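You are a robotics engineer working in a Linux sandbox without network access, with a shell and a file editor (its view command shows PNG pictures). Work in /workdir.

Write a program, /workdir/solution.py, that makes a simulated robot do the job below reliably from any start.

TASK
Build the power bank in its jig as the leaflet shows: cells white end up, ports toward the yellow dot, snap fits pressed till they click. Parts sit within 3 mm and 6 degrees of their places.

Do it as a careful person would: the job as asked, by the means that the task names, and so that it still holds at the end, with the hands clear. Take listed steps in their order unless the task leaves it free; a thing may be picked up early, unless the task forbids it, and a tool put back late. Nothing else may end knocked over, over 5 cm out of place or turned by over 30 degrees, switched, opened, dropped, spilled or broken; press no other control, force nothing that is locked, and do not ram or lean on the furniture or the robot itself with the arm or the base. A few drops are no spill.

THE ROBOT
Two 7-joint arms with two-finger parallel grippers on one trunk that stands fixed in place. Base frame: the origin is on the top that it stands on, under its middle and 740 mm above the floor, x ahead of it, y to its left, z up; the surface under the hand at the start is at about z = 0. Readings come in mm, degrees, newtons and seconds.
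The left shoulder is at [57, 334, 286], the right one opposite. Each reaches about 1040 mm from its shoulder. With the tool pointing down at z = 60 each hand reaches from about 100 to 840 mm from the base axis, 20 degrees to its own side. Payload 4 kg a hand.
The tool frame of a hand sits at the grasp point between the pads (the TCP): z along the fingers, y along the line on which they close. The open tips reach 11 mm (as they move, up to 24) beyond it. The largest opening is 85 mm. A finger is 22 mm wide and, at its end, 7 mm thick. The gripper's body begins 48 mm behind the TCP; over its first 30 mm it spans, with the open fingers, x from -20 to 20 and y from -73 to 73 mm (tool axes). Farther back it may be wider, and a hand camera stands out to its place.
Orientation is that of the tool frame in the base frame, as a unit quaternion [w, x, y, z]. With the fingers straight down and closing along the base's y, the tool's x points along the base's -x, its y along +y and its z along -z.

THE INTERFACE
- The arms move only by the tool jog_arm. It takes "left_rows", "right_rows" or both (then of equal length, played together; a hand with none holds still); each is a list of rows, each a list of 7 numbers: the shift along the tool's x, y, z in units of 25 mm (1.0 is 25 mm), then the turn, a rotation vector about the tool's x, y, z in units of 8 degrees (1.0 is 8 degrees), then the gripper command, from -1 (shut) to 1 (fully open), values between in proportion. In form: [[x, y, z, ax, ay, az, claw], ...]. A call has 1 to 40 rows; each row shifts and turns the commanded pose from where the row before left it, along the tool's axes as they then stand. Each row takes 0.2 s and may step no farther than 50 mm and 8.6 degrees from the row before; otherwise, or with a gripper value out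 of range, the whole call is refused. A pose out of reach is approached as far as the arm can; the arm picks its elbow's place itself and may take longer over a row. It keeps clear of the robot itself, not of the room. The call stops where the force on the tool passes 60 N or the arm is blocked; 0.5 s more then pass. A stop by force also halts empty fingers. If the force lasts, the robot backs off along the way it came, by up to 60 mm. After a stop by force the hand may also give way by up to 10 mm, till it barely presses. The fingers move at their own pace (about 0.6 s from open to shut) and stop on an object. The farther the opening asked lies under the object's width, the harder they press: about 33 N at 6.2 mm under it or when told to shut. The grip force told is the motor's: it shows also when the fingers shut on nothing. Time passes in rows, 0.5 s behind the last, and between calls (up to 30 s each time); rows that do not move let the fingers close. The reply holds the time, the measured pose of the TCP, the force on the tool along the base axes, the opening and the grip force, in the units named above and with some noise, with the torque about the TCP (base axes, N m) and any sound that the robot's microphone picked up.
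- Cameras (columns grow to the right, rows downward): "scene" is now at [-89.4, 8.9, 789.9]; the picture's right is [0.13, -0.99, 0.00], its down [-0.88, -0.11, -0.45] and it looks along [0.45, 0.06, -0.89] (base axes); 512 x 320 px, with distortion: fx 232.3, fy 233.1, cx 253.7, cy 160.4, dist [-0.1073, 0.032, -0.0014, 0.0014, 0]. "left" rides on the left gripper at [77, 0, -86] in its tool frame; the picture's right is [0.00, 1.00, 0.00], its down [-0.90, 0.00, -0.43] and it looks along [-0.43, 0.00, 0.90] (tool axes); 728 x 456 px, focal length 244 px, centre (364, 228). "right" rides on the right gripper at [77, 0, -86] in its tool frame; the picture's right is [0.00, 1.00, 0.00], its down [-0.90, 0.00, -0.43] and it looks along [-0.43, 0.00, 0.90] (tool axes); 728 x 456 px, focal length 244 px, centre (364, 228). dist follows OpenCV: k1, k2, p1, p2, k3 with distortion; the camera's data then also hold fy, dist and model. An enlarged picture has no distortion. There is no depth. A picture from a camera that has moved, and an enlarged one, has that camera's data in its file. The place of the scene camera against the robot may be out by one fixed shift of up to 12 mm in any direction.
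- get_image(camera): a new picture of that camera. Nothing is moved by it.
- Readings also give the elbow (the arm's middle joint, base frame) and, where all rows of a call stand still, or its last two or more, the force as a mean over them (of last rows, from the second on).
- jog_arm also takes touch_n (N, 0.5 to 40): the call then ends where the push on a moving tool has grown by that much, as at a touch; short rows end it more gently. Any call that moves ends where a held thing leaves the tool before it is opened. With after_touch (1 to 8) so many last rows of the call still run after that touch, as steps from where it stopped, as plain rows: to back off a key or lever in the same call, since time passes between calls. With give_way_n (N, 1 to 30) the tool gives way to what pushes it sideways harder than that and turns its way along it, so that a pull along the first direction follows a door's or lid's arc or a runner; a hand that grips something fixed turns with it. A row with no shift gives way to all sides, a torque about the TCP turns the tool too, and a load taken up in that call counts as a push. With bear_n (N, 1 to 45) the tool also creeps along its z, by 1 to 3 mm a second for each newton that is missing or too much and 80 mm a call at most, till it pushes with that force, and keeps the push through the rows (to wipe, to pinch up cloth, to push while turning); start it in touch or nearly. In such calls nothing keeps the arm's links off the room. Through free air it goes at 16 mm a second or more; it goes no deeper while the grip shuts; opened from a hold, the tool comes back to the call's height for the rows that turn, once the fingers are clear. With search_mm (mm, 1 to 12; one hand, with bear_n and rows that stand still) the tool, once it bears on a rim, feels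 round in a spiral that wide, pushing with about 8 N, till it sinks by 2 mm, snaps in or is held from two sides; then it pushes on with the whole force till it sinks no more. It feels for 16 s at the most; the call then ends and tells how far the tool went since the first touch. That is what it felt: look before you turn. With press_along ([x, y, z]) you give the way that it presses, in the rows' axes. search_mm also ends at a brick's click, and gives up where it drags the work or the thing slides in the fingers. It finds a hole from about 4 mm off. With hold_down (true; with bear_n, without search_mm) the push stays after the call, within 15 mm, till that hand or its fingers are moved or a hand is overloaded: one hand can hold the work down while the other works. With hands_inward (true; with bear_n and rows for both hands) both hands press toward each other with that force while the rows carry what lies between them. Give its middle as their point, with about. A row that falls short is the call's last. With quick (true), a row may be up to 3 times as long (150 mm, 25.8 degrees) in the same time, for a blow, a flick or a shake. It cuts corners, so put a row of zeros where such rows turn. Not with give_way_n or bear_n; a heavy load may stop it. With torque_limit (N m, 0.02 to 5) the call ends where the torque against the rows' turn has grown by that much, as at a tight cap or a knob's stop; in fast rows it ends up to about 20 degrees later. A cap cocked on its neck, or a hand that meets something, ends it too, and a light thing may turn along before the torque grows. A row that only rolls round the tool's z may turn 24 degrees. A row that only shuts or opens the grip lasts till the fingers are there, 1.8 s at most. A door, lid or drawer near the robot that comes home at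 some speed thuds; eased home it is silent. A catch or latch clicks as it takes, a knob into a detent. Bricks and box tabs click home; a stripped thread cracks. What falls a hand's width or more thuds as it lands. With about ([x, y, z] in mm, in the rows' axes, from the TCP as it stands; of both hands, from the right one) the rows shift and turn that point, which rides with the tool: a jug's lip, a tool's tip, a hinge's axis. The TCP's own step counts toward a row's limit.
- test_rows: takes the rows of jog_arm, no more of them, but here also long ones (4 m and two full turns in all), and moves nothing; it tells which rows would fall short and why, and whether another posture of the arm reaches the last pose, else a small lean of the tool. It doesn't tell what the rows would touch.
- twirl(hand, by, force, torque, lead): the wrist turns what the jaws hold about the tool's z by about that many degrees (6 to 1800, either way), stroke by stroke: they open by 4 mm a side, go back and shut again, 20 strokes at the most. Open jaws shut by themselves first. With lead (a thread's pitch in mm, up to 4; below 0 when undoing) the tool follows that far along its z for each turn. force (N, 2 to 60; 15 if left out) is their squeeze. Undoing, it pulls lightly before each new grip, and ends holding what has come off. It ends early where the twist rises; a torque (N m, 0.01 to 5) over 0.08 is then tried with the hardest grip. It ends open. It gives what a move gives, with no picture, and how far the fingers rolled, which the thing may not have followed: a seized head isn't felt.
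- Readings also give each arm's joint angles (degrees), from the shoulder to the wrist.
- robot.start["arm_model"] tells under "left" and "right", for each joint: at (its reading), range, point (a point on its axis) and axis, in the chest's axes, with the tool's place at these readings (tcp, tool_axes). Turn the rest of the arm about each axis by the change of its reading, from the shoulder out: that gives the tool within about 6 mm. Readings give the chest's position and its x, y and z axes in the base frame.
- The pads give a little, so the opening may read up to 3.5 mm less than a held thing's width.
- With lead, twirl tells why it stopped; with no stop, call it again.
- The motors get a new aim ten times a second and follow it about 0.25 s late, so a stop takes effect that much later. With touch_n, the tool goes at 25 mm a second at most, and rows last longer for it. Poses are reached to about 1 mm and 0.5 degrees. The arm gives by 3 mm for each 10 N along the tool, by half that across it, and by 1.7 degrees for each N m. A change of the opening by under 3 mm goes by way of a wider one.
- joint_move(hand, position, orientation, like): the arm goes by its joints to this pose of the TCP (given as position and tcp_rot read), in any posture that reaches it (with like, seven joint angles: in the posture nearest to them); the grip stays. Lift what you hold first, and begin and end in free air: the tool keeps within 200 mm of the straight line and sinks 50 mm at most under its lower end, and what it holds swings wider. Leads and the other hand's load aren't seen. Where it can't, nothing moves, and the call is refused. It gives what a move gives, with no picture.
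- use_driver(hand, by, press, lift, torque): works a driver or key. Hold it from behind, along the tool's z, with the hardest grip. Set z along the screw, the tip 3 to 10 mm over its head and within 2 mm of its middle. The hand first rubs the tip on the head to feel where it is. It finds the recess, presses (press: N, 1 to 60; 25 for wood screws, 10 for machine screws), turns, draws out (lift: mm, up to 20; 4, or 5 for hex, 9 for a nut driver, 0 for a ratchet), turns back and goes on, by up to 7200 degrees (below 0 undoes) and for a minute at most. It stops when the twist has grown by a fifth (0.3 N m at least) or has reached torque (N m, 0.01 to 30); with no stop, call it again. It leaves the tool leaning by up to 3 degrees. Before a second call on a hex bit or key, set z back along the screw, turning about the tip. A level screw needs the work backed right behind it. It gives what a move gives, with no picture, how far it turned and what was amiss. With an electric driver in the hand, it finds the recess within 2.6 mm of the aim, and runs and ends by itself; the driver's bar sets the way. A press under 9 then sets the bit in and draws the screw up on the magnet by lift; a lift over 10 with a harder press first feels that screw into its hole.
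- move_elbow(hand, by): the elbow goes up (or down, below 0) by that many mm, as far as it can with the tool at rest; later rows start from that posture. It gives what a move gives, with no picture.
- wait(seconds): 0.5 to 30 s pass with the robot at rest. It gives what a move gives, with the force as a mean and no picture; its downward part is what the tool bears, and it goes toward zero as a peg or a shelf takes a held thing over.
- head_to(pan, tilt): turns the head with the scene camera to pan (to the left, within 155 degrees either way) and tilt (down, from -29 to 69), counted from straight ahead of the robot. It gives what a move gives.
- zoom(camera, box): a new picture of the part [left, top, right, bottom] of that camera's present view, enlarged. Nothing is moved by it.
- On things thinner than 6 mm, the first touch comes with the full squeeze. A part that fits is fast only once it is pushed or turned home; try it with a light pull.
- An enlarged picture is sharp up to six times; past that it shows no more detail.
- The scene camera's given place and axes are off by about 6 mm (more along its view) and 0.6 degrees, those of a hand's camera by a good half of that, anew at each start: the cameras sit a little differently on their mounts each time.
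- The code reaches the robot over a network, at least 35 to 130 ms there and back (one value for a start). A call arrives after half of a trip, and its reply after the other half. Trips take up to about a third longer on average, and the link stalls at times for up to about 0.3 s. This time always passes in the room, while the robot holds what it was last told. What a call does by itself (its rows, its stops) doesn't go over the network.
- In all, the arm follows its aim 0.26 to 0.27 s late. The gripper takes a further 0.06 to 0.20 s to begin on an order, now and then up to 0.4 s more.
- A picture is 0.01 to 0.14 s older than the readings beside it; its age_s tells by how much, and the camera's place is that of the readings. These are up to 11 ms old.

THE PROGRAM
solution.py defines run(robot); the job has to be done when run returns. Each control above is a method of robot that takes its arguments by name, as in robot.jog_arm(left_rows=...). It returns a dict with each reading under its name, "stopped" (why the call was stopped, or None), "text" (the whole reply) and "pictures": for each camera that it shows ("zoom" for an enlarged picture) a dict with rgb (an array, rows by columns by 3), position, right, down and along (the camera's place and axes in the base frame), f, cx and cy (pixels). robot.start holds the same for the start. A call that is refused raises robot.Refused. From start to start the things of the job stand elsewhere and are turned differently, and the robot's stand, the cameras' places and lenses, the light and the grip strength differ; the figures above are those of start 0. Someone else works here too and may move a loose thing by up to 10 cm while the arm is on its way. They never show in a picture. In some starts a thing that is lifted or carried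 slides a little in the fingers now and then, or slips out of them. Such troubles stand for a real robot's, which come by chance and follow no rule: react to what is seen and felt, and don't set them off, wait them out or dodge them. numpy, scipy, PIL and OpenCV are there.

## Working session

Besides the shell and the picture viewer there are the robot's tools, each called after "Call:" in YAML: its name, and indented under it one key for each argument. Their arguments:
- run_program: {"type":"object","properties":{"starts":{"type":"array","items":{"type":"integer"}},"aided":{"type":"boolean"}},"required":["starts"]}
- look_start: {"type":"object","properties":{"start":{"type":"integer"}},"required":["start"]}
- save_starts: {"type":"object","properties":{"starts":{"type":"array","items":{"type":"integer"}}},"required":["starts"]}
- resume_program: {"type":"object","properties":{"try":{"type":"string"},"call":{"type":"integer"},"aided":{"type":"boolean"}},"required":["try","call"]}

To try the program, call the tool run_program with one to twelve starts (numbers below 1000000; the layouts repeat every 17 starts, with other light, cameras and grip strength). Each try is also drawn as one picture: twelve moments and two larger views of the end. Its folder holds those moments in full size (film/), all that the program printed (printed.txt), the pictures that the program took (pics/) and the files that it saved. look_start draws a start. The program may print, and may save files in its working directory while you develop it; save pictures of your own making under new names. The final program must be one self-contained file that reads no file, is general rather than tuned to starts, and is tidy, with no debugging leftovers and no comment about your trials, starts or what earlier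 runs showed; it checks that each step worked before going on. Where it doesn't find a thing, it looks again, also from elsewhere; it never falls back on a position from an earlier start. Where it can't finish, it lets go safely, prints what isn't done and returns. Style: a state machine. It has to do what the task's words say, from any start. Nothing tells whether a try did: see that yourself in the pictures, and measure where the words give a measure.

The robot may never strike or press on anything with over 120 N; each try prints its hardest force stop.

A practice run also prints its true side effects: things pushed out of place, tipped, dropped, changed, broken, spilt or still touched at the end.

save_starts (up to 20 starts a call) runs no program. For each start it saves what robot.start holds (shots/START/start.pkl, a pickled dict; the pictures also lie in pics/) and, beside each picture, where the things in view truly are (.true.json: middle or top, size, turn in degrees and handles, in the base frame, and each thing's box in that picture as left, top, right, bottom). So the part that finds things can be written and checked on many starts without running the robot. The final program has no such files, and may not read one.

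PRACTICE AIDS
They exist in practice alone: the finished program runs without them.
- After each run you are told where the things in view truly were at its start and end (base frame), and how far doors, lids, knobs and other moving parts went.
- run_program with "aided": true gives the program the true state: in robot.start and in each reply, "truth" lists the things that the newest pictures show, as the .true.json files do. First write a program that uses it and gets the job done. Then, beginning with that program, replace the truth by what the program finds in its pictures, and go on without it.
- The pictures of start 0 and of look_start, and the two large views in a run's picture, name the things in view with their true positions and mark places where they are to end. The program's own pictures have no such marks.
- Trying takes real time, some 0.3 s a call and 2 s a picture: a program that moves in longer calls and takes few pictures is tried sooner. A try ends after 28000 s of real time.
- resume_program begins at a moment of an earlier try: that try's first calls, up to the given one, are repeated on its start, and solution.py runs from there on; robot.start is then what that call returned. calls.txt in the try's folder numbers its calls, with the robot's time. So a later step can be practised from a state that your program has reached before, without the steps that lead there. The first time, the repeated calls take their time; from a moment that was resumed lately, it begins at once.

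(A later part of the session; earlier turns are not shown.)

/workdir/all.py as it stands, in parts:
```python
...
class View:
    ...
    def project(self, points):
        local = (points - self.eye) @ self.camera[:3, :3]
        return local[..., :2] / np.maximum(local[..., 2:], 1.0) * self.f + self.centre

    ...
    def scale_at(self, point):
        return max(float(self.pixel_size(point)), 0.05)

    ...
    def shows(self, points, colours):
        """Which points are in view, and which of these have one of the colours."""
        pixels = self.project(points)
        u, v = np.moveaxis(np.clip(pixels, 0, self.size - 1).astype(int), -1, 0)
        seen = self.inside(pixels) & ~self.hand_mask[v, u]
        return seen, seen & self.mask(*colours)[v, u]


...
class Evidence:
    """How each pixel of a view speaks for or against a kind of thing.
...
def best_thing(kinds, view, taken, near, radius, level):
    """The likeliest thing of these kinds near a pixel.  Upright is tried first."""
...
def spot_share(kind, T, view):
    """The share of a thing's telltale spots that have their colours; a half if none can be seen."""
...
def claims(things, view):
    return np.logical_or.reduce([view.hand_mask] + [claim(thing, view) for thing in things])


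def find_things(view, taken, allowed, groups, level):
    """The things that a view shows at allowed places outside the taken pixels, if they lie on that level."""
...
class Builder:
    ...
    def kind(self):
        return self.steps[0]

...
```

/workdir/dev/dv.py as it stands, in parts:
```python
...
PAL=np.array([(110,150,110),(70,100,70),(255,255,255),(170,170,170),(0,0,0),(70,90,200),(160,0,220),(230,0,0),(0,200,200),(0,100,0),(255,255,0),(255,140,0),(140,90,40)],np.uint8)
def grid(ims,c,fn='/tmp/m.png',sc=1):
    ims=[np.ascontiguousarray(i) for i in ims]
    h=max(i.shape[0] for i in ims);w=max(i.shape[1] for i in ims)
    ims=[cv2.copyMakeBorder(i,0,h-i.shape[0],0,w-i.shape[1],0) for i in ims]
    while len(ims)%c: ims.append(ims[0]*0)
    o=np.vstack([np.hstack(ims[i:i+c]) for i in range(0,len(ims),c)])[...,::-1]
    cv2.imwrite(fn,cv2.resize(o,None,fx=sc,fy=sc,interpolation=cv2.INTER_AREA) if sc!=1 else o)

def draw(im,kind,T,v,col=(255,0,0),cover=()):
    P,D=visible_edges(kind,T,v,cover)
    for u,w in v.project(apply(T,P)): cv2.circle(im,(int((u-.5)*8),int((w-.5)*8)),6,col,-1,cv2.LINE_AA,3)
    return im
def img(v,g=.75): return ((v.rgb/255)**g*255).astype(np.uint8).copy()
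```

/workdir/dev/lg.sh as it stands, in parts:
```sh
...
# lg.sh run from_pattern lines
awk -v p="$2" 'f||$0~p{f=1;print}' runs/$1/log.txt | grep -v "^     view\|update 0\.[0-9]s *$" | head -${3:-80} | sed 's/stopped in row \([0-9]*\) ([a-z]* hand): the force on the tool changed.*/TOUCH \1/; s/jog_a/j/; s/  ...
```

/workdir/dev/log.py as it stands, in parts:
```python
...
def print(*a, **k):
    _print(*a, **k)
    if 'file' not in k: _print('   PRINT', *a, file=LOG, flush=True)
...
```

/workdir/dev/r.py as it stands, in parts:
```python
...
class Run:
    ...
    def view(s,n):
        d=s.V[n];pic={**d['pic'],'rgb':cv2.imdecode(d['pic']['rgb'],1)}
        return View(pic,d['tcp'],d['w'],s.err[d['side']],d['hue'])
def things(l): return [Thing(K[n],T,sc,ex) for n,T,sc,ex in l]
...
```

```bash
cd /workdir; grep -v "^     \|^   update 0" runs/029_start116/log.txt | awk '/cell@11|cell@10/{f=1} f' | sed 's/  */ /g; s/ real=.*//; s/ yaw 0.0 tilt 0.0//g; s/tilt 0.0 lvl 0.0 //g' | cut -c1-170 | head -60; grep -n "+ cell\|- cell" runs/029_start116/log.txt | sed 's/  */ /g; s/ yaw 0.0 tilt 0.0//g' | head -60
```

```text
CHOOSE cell@11 t=392
 grasp left cell [580.1 123.2 33. ] lvl 0.0 s 0.83 tool [580.11 129.82 56.35] yaw 90 lean 15 open 30 w 18.3 detours 0 cost 96
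EXAMINE cell@11 t=406
 measure case 24 cell [580.1 123.2 33. ] lvl 0.0 s 0.83 -> cell [581.2 122.6 33. ] lvl 0.0 s 0.92 1.4s 
CHOOSE cell@11 t=410
 grasp left cell [581.2 122.6 33. ] lvl 0.0 s 0.92 tool [581.15 129.32 56.35] yaw 90 lean 15 open 30 w 18.3 detours 0 cost 30
TAKE cell@11 t=410
CARRY cell@11 t=420
 held case 25 cell moved [-0.08 -0.38 0.16] [-0. -0.14 0. ] support 0.97 n 130 4.3s
 goal [380.14 -89.3 27. ] tool z 82.56
INSERT cell@11 t=430
INSPECT cell@11 t=444
ADVANCE cell@11 t=446
CHOOSE cell@10 t=446
SEARCH cell@10 t=446
CHOOSE cell@10 t=451
SEARCH cell@10 t=451
 update 1.1s 
CHOOSE cell@10 t=455
SEARCH cell@10 t=455
CHOOSE cell@10 t=467
SEARCH cell@10 t=467
 update 7.3s 
CHOOSE cell@10 t=474
SEARCH cell@10 t=474
 update 3.0s 
CHOOSE cell@10 t=484
SEARCH cell@10 t=484
 update 1.4s 
CHOOSE cell@10 t=491
SEARCH cell@10 t=491
 update 8.1s 
CHOOSE cell@10 t=507
SEARCH cell@10 t=507
CHOOSE cell@10 t=530
SEARCH cell@10 t=530
 update 1.1s 
CHOOSE cell@10 t=539
SEARCH cell@10 t=539
CHOOSE cell@10 t=545
SEARCH cell@10 t=545
 update 1.0s 
CHOOSE cell@10 t=566
SEARCH cell@10 t=566
 update 2.7s 
CHOOSE cell@10 t=577
SEARCH cell@10 t=577
 update 4.3s 
CHOOSE cell@10 t=585
SEARCH cell@10 t=585
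CHOOSE cell@10 t=595
SEARCH cell@10 t=595
CHOOSE cell@10 t=608
SEARCH cell@10 t=608
CHOOSE cell@10 t=617
SEARCH cell@10 t=617
CHOOSE cell@10 t=640
SEARCH cell@10 t=640
 update 1.5s 
CHOOSE cell@10 t=650
33: + cell rack [460.6 113. 11. ] yaw 90.0 tilt 0.0 lvl 0.0 s 0.61
34: + cell [218.4 170.7 33. ] lvl 0.0 s 0.81
35: + cell [581.9 123.4 33. ] lvl 0.0 s 0.58
36: + cell [508. 158.9 33. ] lvl 0.0 s 0.88
47: + cell rack [460.7 105.7 11. ] yaw 90.0 tilt 0.0 lvl 0.0 s 0.89
48: + cell [152.5 19.9 33. ] lvl 0.0 s 0.83
49: + cell [580.1 123.2 33. ] lvl 0.0 s 0.83
54: - cell rack [460.6 113. 11. ] yaw 90.0 tilt 0.0 lvl 0.0 s 0.61
55: - cell [581.9 123.4 33. ] lvl 0.0 s 0.58
58: + cell [ 305.1 -186.2 33. ] lvl 0.0 s 0.75
```

```bash
cd /workdir; sed -n 1,214p src/e_find.py; cat src/b_view.py; cat dev/dv.py
```

```text
# ------------------------------------------------------------------ finding things by outline

def resting(kind, tilt, level=0.0):
    """The pose of a thing turned by tilt that lies on a level, its middle over the origin."""
    T = tilt @ shift(*-kind.middle)
    return shift(z=level - apply(T, kind.corners)[:, 2].min()) @ T


def reversed_pose(kind, T):
    """The thing turned half round about the vertical through its middle."""
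    middle = shift(*apply(T, kind.middle))
    return middle @ turn("z", 180) @ inv(middle) @ T


class Evidence:
    """How each pixel of a view speaks for or against a kind of thing.

    A score is 1 where the whole outline has the kind's colours and nothing around it has.
    """
    UNSEEN = 0.4

    def __init__(self, kind, view, taken):
        self.kind, self.view = kind, view
        mask, ground = view.mask(*kind.colours) & ~taken, view.mask(*GROUND) & ~view.hand_mask
        holes, _ = ndimage.label(~mask)
        areas = np.bincount(holes.ravel())
        bare = np.bincount(holes.ravel(), ground.ravel()) > 0.5 * areas
        small = areas * view.pixel_size(view.on_level(view.size / 2, 0)) ** 2 < 450
        self.own = (mask | (small & (~bare | kind.long))[holes]) & ~view.hand_mask
        blurred_rim = (cv2.dilate(self.own.astype(np.uint8), np.ones((3, 3))) > 0) & ~view.mask("mat")
        merit = np.select([self.own, blurred_rim, ground, taken], [1, 0.7, -0.2 if kind.glossy else -1, self.UNSEEN])
        self.merit = merit.astype(np.float32) - self.UNSEEN

    def _window(self, near, radius, size):
        """The part of the picture around a pixel, no finer than the kind needs."""
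        kind = self.kind
        zoom = min(2.0, size / (0.55 if kind.small else 1.6))
        reach = radius + 0.65 * np.linalg.norm(kind.size) / size + 8 / zoom
        corner, side = np.floor(near - reach), int(2 * reach * zoom) + 2
        warp = np.float32(np.c_[zoom * np.eye(2), (0.5 - corner) * zoom - 0.5])
        return corner, zoom, [cv2.warpAffine(image.astype(np.float32), warp, (side, side))
                              for image in (self.merit, self.own)]

    def match(self, rest, near, radius):
        """The score and pose of the best place near a pixel for a thing that lies like rest."""
        kind, view, height = self.kind, self.view, apply(rest, self.kind.middle)[2]
        size = max(float(view.pixel_size(view.on_level(near, height))), 0.02)
        corner, zoom, (merit, own) = self._window(near, radius, size)
        rim = int(np.clip(4 * zoom / size, 3, 6))
        spill = 1.3 if kind.small else 0.8

        def place(yaw, pixel, radius):
            x, y, _ = view.on_level(pixel, height)
            polygons = [(p - pixel) * zoom for p in view.outlines(kind.solids, flat(x, y, 0, yaw) @ rest)]
            anchor = np.ceil(-np.concatenate(polygons).min(0).clip(max=0)) + rim + 1
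            shape = (np.concatenate(polygons).max(0).clip(min=0) + anchor + rim + 2).astype(int)
            low, high = ((pixel - corner + way * radius) * zoom + way + 0.5 for way in (-1, 1))
            low, high = np.clip([low, high + 1], 0, len(own)).astype(int)
            if shape.max() > 2 * len(own) or (high <= low).any():
                return -1.0, yaw, pixel
            fine = paint(np.zeros(4 * shape[::-1], np.uint8), [4 * (p + anchor + 0.5) for p in polygons])
            body = cv2.resize(fine.astype(np.float32), tuple(shape), interpolation=cv2.INTER_AREA)
            ring = cv2.dilate(body, np.ones((2 * rim + 1,) * 2)) - cv2.dilate(body, np.ones((3, 3)))
            options = dict(anchor=tuple(anchor.astype(int)), borderType=cv2.BORDER_CONSTANT)
            score = (cv2.filter2D(merit, -1, body / body.sum(), **options)
                     - cv2.filter2D(own, -1, spill * ring / ring.sum(), **options))
            _, value, _, at = cv2.minMaxLoc(score[low[1]:high[1], low[0]:high[0]])
            return value + self.UNSEEN, yaw, (low + at + 0.5) / zoom + corner

        round_on_top = not kind.symmetry and abs(rest[2, 2]) > 0.9
        step = 20 if kind.small else 7.5
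        yaws = [0] if round_on_top else np.arange(0, 360 if kind is STOPPER else 180, step)
        _, yaw, pixel = max((place(yaw, near, radius) for yaw in yaws), key=itemgetter(0))
        yaws = [0] if round_on_top else yaw + step * np.linspace(-0.8, 0.8, 9)
        score, yaw, pixel = max((place(yaw, pixel, 8 / size) for yaw in yaws), key=itemgetter(0))
        x, y, _ = view.on_level(pixel, height)
        return score, flat(x, y, 0, yaw) @ rest

    def rate(self, thing):
        """The score of a thing just where it is."""
        body = self.view.covered(thing.kind.solids, thing.pose)
        ring = self.view.covered(thing.kind.solids, thing.pose, 2 + 2 / self.view.scale_at(thing.middle)) & ~body
        return self.UNSEEN + self.merit[body].mean() - self.own[ring].mean() if body.any() and ring.any() else 0.0


def best_thing(kinds, view, taken, near, radius, level):
    """The likeliest thing of these kinds near a pixel.  Upright is tried first."""
    evidence, found = {kind: Evidence(kind, view, taken) for kind in kinds}, []
    for tumbled in (False, True):
        for kind in kinds:
            for tilt in kind.tumbled if tumbled else (UPRIGHT,):
                score, T = evidence[kind].match(resting(kind, tilt, level), near, radius)
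                for T in (T, reversed_pose(kind, T))[:1 + bool(kind.spots)]:
                    found.append(Thing(kind, T, score * (0.6 + 0.4 * spot_share(kind, T, view)) - 0.08 * tumbled))
        best = max(found, key=attrgetter("score"))
        if best.score > 0.68:
            break
    return best


def spot_share(kind, T, view):
    """The share of a thing's telltale spots that have their colours; a half if none can be seen."""
    if not kind.spots:
        return 1.0
    height = apply(inv(T), view.eye)[2]
    spots = [spot for spot in kind.spots if (height > spot[2] + 10 if spot[2] else height < -10)]
    if kind is REFLECTOR and abs(T[2, 2]) < 0.7:      # on its side, its ends mirror the mat
        return 0.7
    if not spots:
        return 0.5
    patch = np.array([(0, 0, 0), (1, 1, 0), (1, -1, 0), (-1, 1, 0), (-1, -1, 0)])
    shaded = {("white",): PALE} if T[2, 2] < 0.7 else {}
    seen, right = np.sum([view.shows(apply(T, place + patch), shaded.get(colours, colours))
                          for *place, colours in spots], (0, 2))
    return right / seen if seen else 0.5


def patches(mask, view, height, areas, allowed=None):
    """The patches of a mask within a range of areas, largest first, each with its middle and radius."""
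    _, index, stats, _ = cv2.connectedComponentsWithStats(mask.astype(np.uint8))
    found = []
    for k in 1 + np.argsort(-stats[1:, 4])[:200]:
        left, top, width, tall, area = stats[k]
        middle = np.array([left + width / 2, top + tall / 2])
        place = view.on_level(middle, height)
        if areas[0] < area * view.pixel_size(place) ** 2 < areas[1] and (allowed is None or allowed(place)):
            found.append((index == k, middle, max(width, tall) / 2))
    return found


def claim(thing, view):
    """The pixels that a thing accounts for.  Other things may lie on the jig and the fixtures."""
    kind, scale = thing.kind, view.scale_at(thing.middle)
    if view.pixel_size(thing.corners).max() <= 0:
        return np.zeros_like(view.hand_mask)
    inside = view.covered(kind.solids, thing.pose, min(2 / scale + 1, 30))
    if kind is LEAFLET:
        margin = view.covered(kind.solids, thing.pose, min(10 / scale, 40))
        return view.covered(kind.solids, thing.pose) | margin & view.mask(*PALE, "black")
    if kind is JIG:
        return inside & view.mask("slate") | view.covered(kind.prisms[1:], thing.pose, min(5 / scale, 40))
    if kind in FIXTURES:
        return inside & (cv2.dilate(view.mask(*kind.colours).astype(np.uint8), np.ones((5, 5))) > 0)
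    return inside


def claims(things, view):
    return np.logical_or.reduce([view.hand_mask] + [claim(thing, view) for thing in things])


def find_things(view, taken, allowed, groups, level):
    """The things that a view shows at allowed places outside the taken pixels, if they lie on that level."""
    found = []
    thin = np.ones((int(np.clip(2.5 / view.scale_at(view.on_level(view.size / 2, level)), 2, 12)),) * 2, np.uint8)
    for kinds in groups:
        kind = kinds[0]
        short, medium, long = np.sort(kind.size)
        areas = (0.15 * long * short, (9 if long > 40 else 3.5) * long * medium)
        height = level + kind.middle[2]
        seeds = cv2.morphologyEx((view.mask(*kind.colours) & ~taken).astype(np.uint8), cv2.MORPH_OPEN, thin)
        queue = patches(seeds, view, height, areas, allowed)[:12]
        while queue:
            patch, middle, radius = queue.pop(0)
            if (patch & ~taken).sum() < 0.3 * patch.sum():
                continue
            thing = best_thing(kinds, view, taken, middle, radius, level)
            pixels = claim(thing, view)
            if thing.score > 0.5 and (pixels & patch & ~taken).sum() > 0.15 * patch.sum():
                found.append(thing)
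                taken = taken | pixels
                if kind in (CELL, REFLECTOR):
                    queue += patches(patch & ~taken, view, height, areas, allowed)
    return found


def bare_share(thing, view):
    """The share of a thing's outline where the view shows the bare ground; None if it is not in view."""
    if view.shows(thing.surface[::3], ())[0].mean() < 0.35:
        return None
    inside = view.covered(thing.kind.solids, thing.pose) & ~view.hand_mask
    return (inside & view.mask(*GROUND)).sum() / max(inside.sum(), 1)


def find_jig(view):
    """The jig's rough pose in a view as a thing, or None."""
    evidence = Evidence(JIG, view, ~view.mask(*JIG.colours, *GROUND, "black") | view.hand_mask)
    x, y, z, colours = JIG.spots[0]
    near_dot = [(x + dx, y + dy, z) for dx, dy in product(around(6, 2), repeat=2)]
    found = []
    for _, middle, radius in patches(view.mask("slate") & ~view.hand_mask, view, 10, (1500, 20000),
                                     lambda place: np.linalg.norm(place) < 900)[:5]:
        score, T = evidence.match(UPRIGHT, middle, 1.5 * radius)
        for T in (T, reversed_pose(JIG, T)):
            if score > 0.7 and view.shows(apply(T, near_dot), colours)[1].mean() > 0.1:
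                found.append(Thing(JIG, T, score))
    return max(found, key=attrgetter("score"), default=None)


def find_leaflet(views, jig):
    """The leaflet that stands behind the jig, by the pale margin along its foot and sides."""
    easel = LEAFLET.solids[0]
    along, heights = np.linspace(-0.47, 0.47, 16) * easel.width, np.linspace(10, 110, 8)

    def border(inset):
        foot = [(easel.lean * inset, y, inset) if inset > 0 else (inset, y, 0) for y in along]
        return np.array(foot + [(easel.lean * z, side * (easel.width / 2 - inset), z)
                                for z in heights for side in (1, -1)])

    best, score = shift(*jig[:2, 3] + (180, 0)), 0.0
    for steps in ((around(100, 5), around(150, 10), around(8, 2)), (around(6, 2), around(10, 2), around(2, 0.5))):
        poses = spread(best, [(x, y, 0, 0, 0, yaw) for x, y, yaw in product(*steps)], best)
        seen, right = 20.0, 0.0
        for points, colours in ((border(5), PALE), (border(-6), GROUND)):
            world = np.einsum("kij,nj->kni", poses[:, :3, :3], points) + poses[:, None, :3, 3]
# ------------------------------------------------------------------ pictures

CAMERA_MOUNT = shift(77, 0, -86) @ turn("y", -25.5) @ turn("z", 90)
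CAMERA_F, CAMERA_SIZE = 244.1, (728, 456)
CLOSE_RANGE_TRIM = (-0.15, 0.45, 0.1, 0, 0, 0)      # suits a camera calibrated from afar to work at the finger tips

# Log colours against the mat's.  Each has a range of brightness, a range of hue
# (red - green, blue - green) from pale to deep, and a spread of hue.
COLOURS = {
    "mat": ((-0.4, 0.25), (0.0, 0.0), (0.01, 0.0), 0.03),
    "shadow": ((-1.2, -0.4), (0.0, -0.01), (0.02, 0.0), 0.03),
    "white": ((0.2, 1.0), (0.10, 0.06), (0.12, 0.08), 0.035),
    "steel": ((-0.5, 0.2), (0.09, 0.04), (0.11, 0.08), 0.03),
    "black": ((-3.0, -0.55), (0.06, 0.07), (0.12, 0.13), 0.04),
    "slate": ((-0.7, -0.1), (0.02, 0.18), (0.02, 0.21), 0.03),
    "purple": ((-1.4, 0.3), (0.11, 0.27), (0.42, 0.95), 0.04),
    "red": ((-1.5, 0.1), (0.62, 0.03), (1.25, 0.05), 0.06),
    "teal": ((-2.2, 0.0), (-0.17, 0.04), (-1.50, 0.12), 0.045),
    "green": ((-1.5, -0.2), (-0.16, -0.09), (-0.90, -0.32), 0.045),
    "yellow": ((-0.7, 0.5), (0.15, -0.33), (0.21, -0.85), 0.04),
    "orange": ((-1.1, 0.1), (0.59, -0.42), (0.76, -0.95), 0.045),
    "wood": ((-2.2, 0.2), (0.27, -0.18), (0.48, -0.28), 0.05),
}


class View:
    """A picture of a hand's camera, with the pose of the tool when it was taken."""

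    def __init__(self, picture, tcp, opening, mount_error, mat_hue=None):
        axes = np.stack([picture["right"], picture["down"], picture["along"]], 1)
        self.tool = pose(tcp, Rotation.from_matrix(axes @ CAMERA_MOUNT[:3, :3].T).as_matrix())
        self.f = picture["f"]
        self.centre = np.array([picture["cx"], picture["cy"]])
        self.rgb = picture["rgb"].astype(np.float32)
        self.size = np.array(self.rgb.shape[1::-1])
        self.mat_hue = mat_hue
        self.hand = hand_prisms(opening)
        self._blurred = {}
        self.remount(mount_error)

    def remount(self, mount_error):
        self.camera = self.tool @ CAMERA_MOUNT @ twist(mount_error)
        self.eye = self.camera[:3, 3]

    def project(self, points):
        local = (points - self.eye) @ self.camera[:3, :3]
        return local[..., :2] / np.maximum(local[..., 2:], 1.0) * self.f + self.centre

    def pixel_size(self, points):
        return (points - self.eye) @ self.camera[:3, 2] / self.f

    def scale_at(self, point):
        return max(float(self.pixel_size(point)), 0.05)

    def on_level(self, pixels, z):
        """Where the rays through pixels meet the level z."""
        xy = (np.asarray(pixels, float) - self.centre) / self.f
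        rays = xy @ self.camera[:3, :2].T + self.camera[:3, 2]
        return self.eye + rays * ((z - self.eye[2]) / np.minimum(rays[..., 2:], -1e-3))

    def inside(self, pixels, margin=1):
        return np.all((pixels > margin) & (pixels < self.size - margin), -1)

    def tone(self, blur):
        """The smoothed picture on a scale that evens out bright and dark edges."""
        if blur not in self._blurred:
            self._blurred[blur] = np.sqrt(cv2.GaussianBlur(self.rgb, (0, 0), blur) + 4)
        return self._blurred[blur]

    def outlines(self, solids, T):
        """The outlines in the picture of convex solids at pose T."""
        pixels = [np.clip(self.project(apply(T, solid.corners)), -2e4, 2e4) for solid in solids]
        return [cv2.convexHull(p.astype(np.float32))[:, 0] for p in pixels]

    def covered(self, solids, T, grow=0.0):
        """The pixels that solids at pose T cover, grown by so many pixels."""
        mask = paint(np.zeros(self.size[::-1], np.uint8), self.outlines(solids, T))
        return cv2.dilate(mask, np.ones((2 * int(grow) + 1,) * 2)) > 0

    @cached_property
    def hand_mask(self):
        return self.covered(self.hand, self.tool, self.f / 50)

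    @cached_property
    def labels(self):
        """For each pixel the nearest of COLOURS."""
        log = np.log(cv2.GaussianBlur(self.rgb, (0, 0), 0.7) + 8)
        light = log.mean(2)
        hue = log[..., [0, 2]] - log[..., 1:2]
        if self.mat_hue is None:
            self.mat_hue = np.median(hue[:self.size[1] // 2].reshape(-1, 2), 0)
        centre = self.mat_hue
        for reach in (0.09, 0.06, 0.05):
            mat = (np.linalg.norm(hue - centre, axis=2) < reach) & (light > 3.8)
            if mat.mean() < 0.03:
                break
            centre = np.median(hue[mat], 0)
        self.mat_hue = centre
        level = np.median(light[mat]) if mat.any() else np.median(light)
        mat &= abs(light - level) < 0.45
        small = [cv2.GaussianBlur(cv2.resize(a.astype(np.float32), None, fx=1 / 8, fy=1 / 8,
                                             interpolation=cv2.INTER_AREA), (0, 0), 6)
                 for a in (mat * (light - level), mat)]
        local = cv2.resize(small[0] / (small[1] + 0.02), tuple(self.size))
        self.light, self.hue = light - level - local, (hue - centre).astype(np.float32)
        return np.argmin([self._misfit(*colour) for colour in COLOURS.values()], 0).astype(np.uint8)

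    def ground_hue(self):
        """The mat's hue as this picture shows it."""
        self.mask("mat")
        return self.mat_hue

    def _misfit(self, brightness, pale, deep, spread):
        a, b = self.hue[..., 0] - pale[0], self.hue[..., 1] - pale[1]
        da, db = deep[0] - pale[0], deep[1] - pale[1]
        t = np.clip((a * da + b * db) / (da * da + db * db), 0, 1)
        off_hue = ((a - t * da) ** 2 + (b - t * db) ** 2) / spread ** 2
        return off_hue + ((self.light - np.clip(self.light, *brightness)) / 0.13) ** 2

    def mask(self, *colours):
        return np.isin(list(COLOURS), colours)[self.labels]

    def shows(self, points, colours):
        """Which points are in view, and which of these have one of the colours."""
        pixels = self.project(points)
        u, v = np.moveaxis(np.clip(pixels, 0, self.size - 1).astype(int), -1, 0)
        seen = self.inside(pixels) & ~self.hand_mask[v, u]
        return seen, seen & self.mask(*colours)[v, u]


def paint(image, polygons):
    for polygon in polygons:
        cv2.fillConvexPoly(image, np.round((polygon - 0.5) * 8).astype(np.int32), 1, shift=3)
    return image


def sample(image, pixels):
    """Values of an image at an (n, m, 2) array of pixel places."""
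    pixels = (pixels - 0.5).astype(np.float32)
    return cv2.remap(image, pixels[..., 0], pixels[..., 1], cv2.INTER_LINEAR,
                     borderMode=cv2.BORDER_REPLICATE)


import sys,glob,pickle,os
sys.path.insert(0,'/workdir/dev')
exec(compile(''.join(open(f).read() for f in sorted(glob.glob('/workdir/src/[a-y]_*.py'))),'/workdir/all.py','exec'))
open('/workdir/all.py','w').write(''.join(open(f).read() for f in sorted(glob.glob('/workdir/src/[a-y]_*.py'))))
np.set_printoptions(precision=2,suppress=True,linewidth=170)
PAL=np.array([(110,150,110),(70,100,70),(255,255,255),(170,170,170),(0,0,0),(70,90,200),(160,0,220),(230,0,0),(0,200,200),(0,100,0),(255,255,0),(255,140,0),(140,90,40)],np.uint8)
def grid(ims,c,fn='/tmp/m.png',sc=1):
    ims=[np.ascontiguousarray(i) for i in ims]
    h=max(i.shape[0] for i in ims);w=max(i.shape[1] for i in ims)
    ims=[cv2.copyMakeBorder(i,0,h-i.shape[0],0,w-i.shape[1],0) for i in ims]
    while len(ims)%c: ims.append(ims[0]*0)
    o=np.vstack([np.hstack(ims[i:i+c]) for i in range(0,len(ims),c)])[...,::-1]
    cv2.imwrite(fn,cv2.resize(o,None,fx=sc,fy=sc,interpolation=cv2.INTER_AREA) if sc!=1 else o)

def draw(im,kind,T,v,col=(255,0,0),cover=()):
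    P,D=visible_edges(kind,T,v,cover)
    for u,w in v.project(apply(T,P)): cv2.circle(im,(int((u-.5)*8),int((w-.5)*8)),6,col,-1,cv2.LINE_AA,3)
    return im
def img(v,g=.75): return ((v.rgb/255)**g*255).astype(np.uint8).copy()
```

```bash
cd /workdir/dev; cat > x.py <<'E'
from r import *
R=Run('029_start116');P=np.array([460,56,37.]);ims=[]
for n in range(len(R.V)):
    v=R.view(n)
    seen,right=v.shows(P[None],('purple',))
    if seen[0] and R.V[n]['state'] in('search','survey') and len(ims)<12:
        print(n,R.V[n]['state'],v.eye,right,v.scale_at(P))
        u,w=v.project(P).astype(int);im=img(v);cv2.circle(im,(u,w),25,(255,0,0),1)
        r=int(110/v.scale_at(P));im=cv2.copyMakeBorder(im,r,r,r,r,0)[w:w+2*r,u:u+2*r];ims.append(cv2.resize(im,(330,330)))
grid(ims,4)
c=[k for k,c in enumerate(R.C) if c[0]=='update'][-1]
for t in things(R.C[c][2]): print(t.kind.name,t.middle,t.score,t.examined)
E
timeout 200 python3 x.py
```

```text
0 survey [457.77  97.01 326.52] [False] 1.0712941518571617
1 survey [ 433.32 -441.62  401.49] [ True] 1.3902241976676462
4 survey [440.27 -52.82 445.44] [ True] 0.9806117573936486
45 search [457.27  15.01 372.64] [False] 0.5898169815410101
49 search [454.19 265.65 371.72] [ True] 0.5305459539462192
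53 search [465.23  12.8  373.03] [False] 0.6314587105855513
57 search [466.92 270.85 372.23] [ True] 0.6321509760995654
63 search [456.93  15.23 373.38] [False] 0.5907952178347238
67 search [454.7  266.46 371.96] [ True] 0.5333427473788115
71 search [465.73  13.21 373.03] [False] 0.6316221680065707
75 search [466.79 271.23 372.25] [ True] 0.633512394673244
81 search [457.18  15.39 372.96] [False] 0.589876197648061
jig [ 380.18 -119.9     8.5 ] 0.9572232604026795 False
leaflet [ 520.11 -121.9   132.5 ] 0.7835051546391752 False
pillar of the robot [ 57. 334. 165.] 1.0 False
pillar of the robot [  57. -334.  165.] 1.0 False
pillar of the robot [-15.   0. 165.] 1.0 False
bottom cap [ 380.18 -119.9    19.  ] 1.0 False
black cell holder [ 380.18 -119.9    34.7 ] 1.0 False
cell [ 380.24 -170.9    60.  ] 1.0 False
cell [ 380.21 -150.5    60.  ] 1.0 False
cell [ 380.19 -130.1    60.  ] 1.0 False
cell [ 380.17 -109.7    60.  ] 1.0 False
cell [380.14 -89.3   60.  ] 1.0 False
red cell holder [308.18 193.77   9.25] 0.9897700190544129 False
sleeve [ 381.01 -532.5    46.  ] 0.9816434621810913 False
charge board [ 332.31 -364.76    6.5 ] 0.8188013970851898 False
top cap [ 462.69 -378.66    5.  ] 0.8824627339839936 False
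button [ 187.63 -478.72    4.5 ] 0.8225348830223084 False
cell rack [458.81 107.07  11.  ] 0.8910957217216492 False
dust stopper [172.55 -34.48   7.  ] 0.8001416862010956 False
torch reflector [463.02  74.84   5.5 ] 0.716034160733223 False
stopper stand [ 324.78 -275.19    5.  ] 0.8794387519359589 False
board rest [ 254.8  -337.13    6.  ] 0.8734313189983368 False
torch lens [ 419.77 -261.63    4.5 ] 0.835397207736969 False
torch reflector [ 442.94 -209.3     5.5 ] 0.7842141177654266 False
torch reflector [460.46  62.71   5.5 ] 0.9774584412574768 False
dust stopper [ 472.73 -284.82    7.  ] 0.8017572700977326 False
```

View /tmp/m.png

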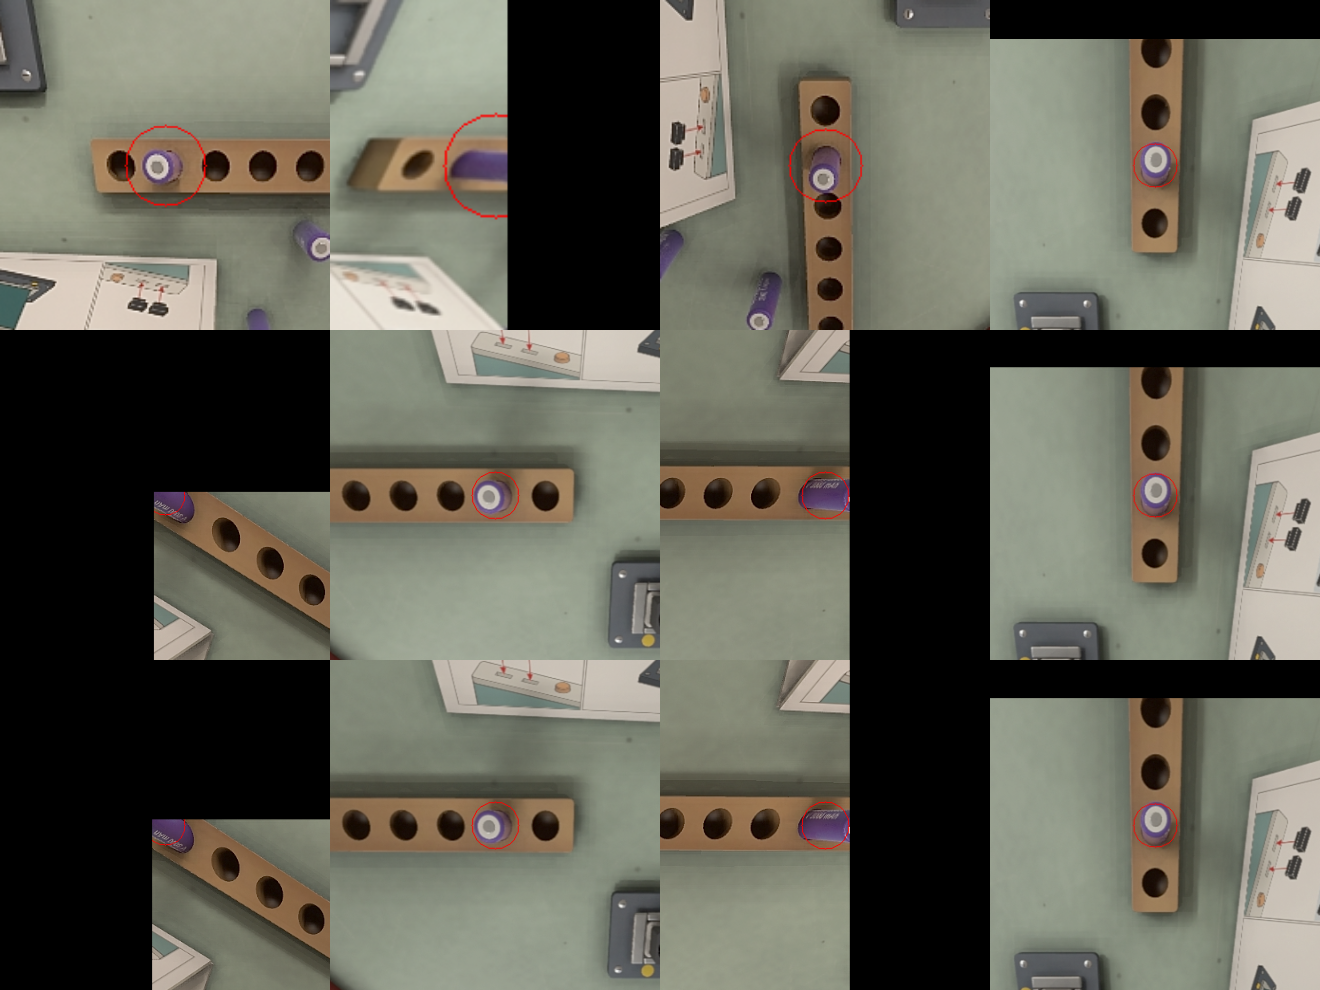

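```bash
cd /workdir/dev; cat > x.py <<'E'
from r import *
R=Run('029_start116');P=np.array([460,56,37.]);ims=[]
c=[k for k,c in enumerate(R.C) if c[0]=='update'][-1];th=things(R.C[c][2])
for n in (0,4,45,53,57):
    v=R.view(n);tk=claims([t for t in th if t.kind not in DULL_PARTS],v)
    f=find_things(v,tk,lambda p:np.linalg.norm(p[:2]-P[:2])<60,[(CELL,)],0.)
    b=best_thing((CELL,),v,tk,v.project(P),20,0.)
    print(n,[(t.middle,round(t.score,2)) for t in f],b.middle,b.score,b.upright,spot_share(CELL,b.pose,v))
    u,w=v.project(P).astype(int);r=int(50/v.scale_at(P))
    E=Evidence(CELL,v,tk)
    for im in (draw(img(v),CELL,b.pose,v),PAL[v.labels],np.dstack([(E.merit+1.4)*127]*3).astype(np.uint8)):
        im=cv2.copyMakeBorder(im,r,r,r,r,0)[w:w+2*r,u:u+2*r];ims.append(cv2.resize(im,(230,230),interpolation=0))
grid(ims,6)
E
timeout 200 python3 x.py; sed -n 28,75p ../runs/029_start116/log.txt | grep -v "^     #"| sed 's/  */ /g; s/ yaw 0.0 tilt 0.0//g'
```

```text
0 [] [459.99  55.39  33.  ] 0.707261601448059 True 0.6
4 [] [460.43  59.96  33.  ] 0.4540119383335114 True 0.35
45 [] [459.87  55.02  33.  ] 0.8139098682403564 True 0.9
53 [] [458.96  57.66  33.  ] 0.7116138038635254 True 0.6
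57 [] [459.42  62.36  33.  ] 0.49383131504058836 False 0.5
 view 13
 calibrate [ 380.18 -119.9 0. ] 90.06550881696054 [array([-0.83, -1.64, 3.69, -0.22, 0.25, -0.05]), array([-2.89, 0.13, 3.35, -0.15, -0.12, -0.1 ])] (4, 0.2082418329766767) 10.1s
 update 2.6s 
 + cell rack [460.6 113. 11. ] yaw 90.0 tilt 0.0 lvl 0.0 s 0.61
 + cell [218.4 170.7 33. ] lvl 0.0 s 0.81
 + cell [581.9 123.4 33. ] lvl 0.0 s 0.58
 + cell [508. 158.9 33. ] lvl 0.0 s 0.88
 + red cell holder [308.2 193.8 9.2] yaw 45.0 tilt 0.0 lvl 0.0 s 0.99 
 update 8.4s 
 + sleeve [ 381. -532.5 46. ] yaw 118.5 tilt 0.0 lvl 0.0 s 0.98
 + charge board [ 332.3 -364.8 6.5] yaw 90.0 tilt 0.0 lvl 0.0 s 0.82
 + top cap [ 462.7 -378.7 5. ] yaw 109.5 tilt 0.0 lvl 0.0 s 0.88
 + board rest [ 255.1 -332. 6. ] yaw 90.0 tilt 0.0 lvl 0.0 s 0.64
 + button [ 187.6 -478.7 4.5] lvl 0.0 s 0.82
 + dust stopper [ 252.7 -386.5 7. ] yaw -12.0 tilt 0.0 lvl 0.0 s 0.52
 + dust stopper [ 269.1 -382.4 7. ] yaw 84.0 tilt 0.0 lvl 0.0 s 0.55 
 update 16.0s 
 + cell rack [460.7 105.7 11. ] yaw 90.0 tilt 0.0 lvl 0.0 s 0.89
 + cell [152.5 19.9 33. ] lvl 0.0 s 0.83
 + cell [580.1 123.2 33. ] lvl 0.0 s 0.83
 + black cell holder [221.3 70.7 12.5] yaw 3.0 tilt 0.0 lvl 0.0 s 0.92
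 + bottom cap [202.1 -93.3 7. ] yaw 19.5 tilt 0.0 lvl 0.0 s 0.97
 + dust stopper [172.5 -34.5 7. ] yaw 168.0 tilt 0.0 lvl 0.0 s 0.80
 + torch reflector [463. 74.8 5.5] lvl 0.0 s 0.72 
 - cell rack [460.6 113. 11. ] yaw 90.0 tilt 0.0 lvl 0.0 s 0.61
 - cell [581.9 123.4 33. ] lvl 0.0 s 0.58
 - dust stopper [ 252.7 -386.5 7. ] yaw -12.0 tilt 0.0 lvl 0.0 s 0.52
 update 10.1s 
 + cell [ 305.1 -186.2 33. ] lvl 0.0 s 0.75
 + stopper stand [ 324.8 -275.2 5. ] yaw 90.0 tilt 0.0 lvl 0.0 s 0.88
 + board rest [ 254.8 -337.1 6. ] yaw 90.0 tilt 0.0 lvl 0.0 s 0.87
 + torch lens [ 419.8 -261.6 4.5] lvl 0.0 s 0.84
 + torch reflector [ 442.9 -209.3 5.5] lvl 0.0 s 0.78
 + dust stopper [ 473.5 -286. 7.9] yaw -60.0 tilt 90.0 lvl 0.0 s 0.66 
 - board rest [ 255.1 -332. 6. ] yaw 90.0 tilt 0.0 lvl 0.0 s 0.64
 - dust stopper [ 269.1 -382.4 7. ] yaw 84.0 tilt 0.0 lvl 0.0 s 0.55
CHOOSE bottom cap@17 t=86 real=156 cpu=23
 grasp left bottom cap [202.1 -93.3 7. ] yaw 19.5 tilt 0.0 lvl 0.0 s 0.97 tool [202.07 -93.29 25.29] yaw 20 lean -0 open 40 w 28.0 detours 0 cost 33
EXAMINE bottom cap@17 t=115 real=187 cpu=25
 view 14
```

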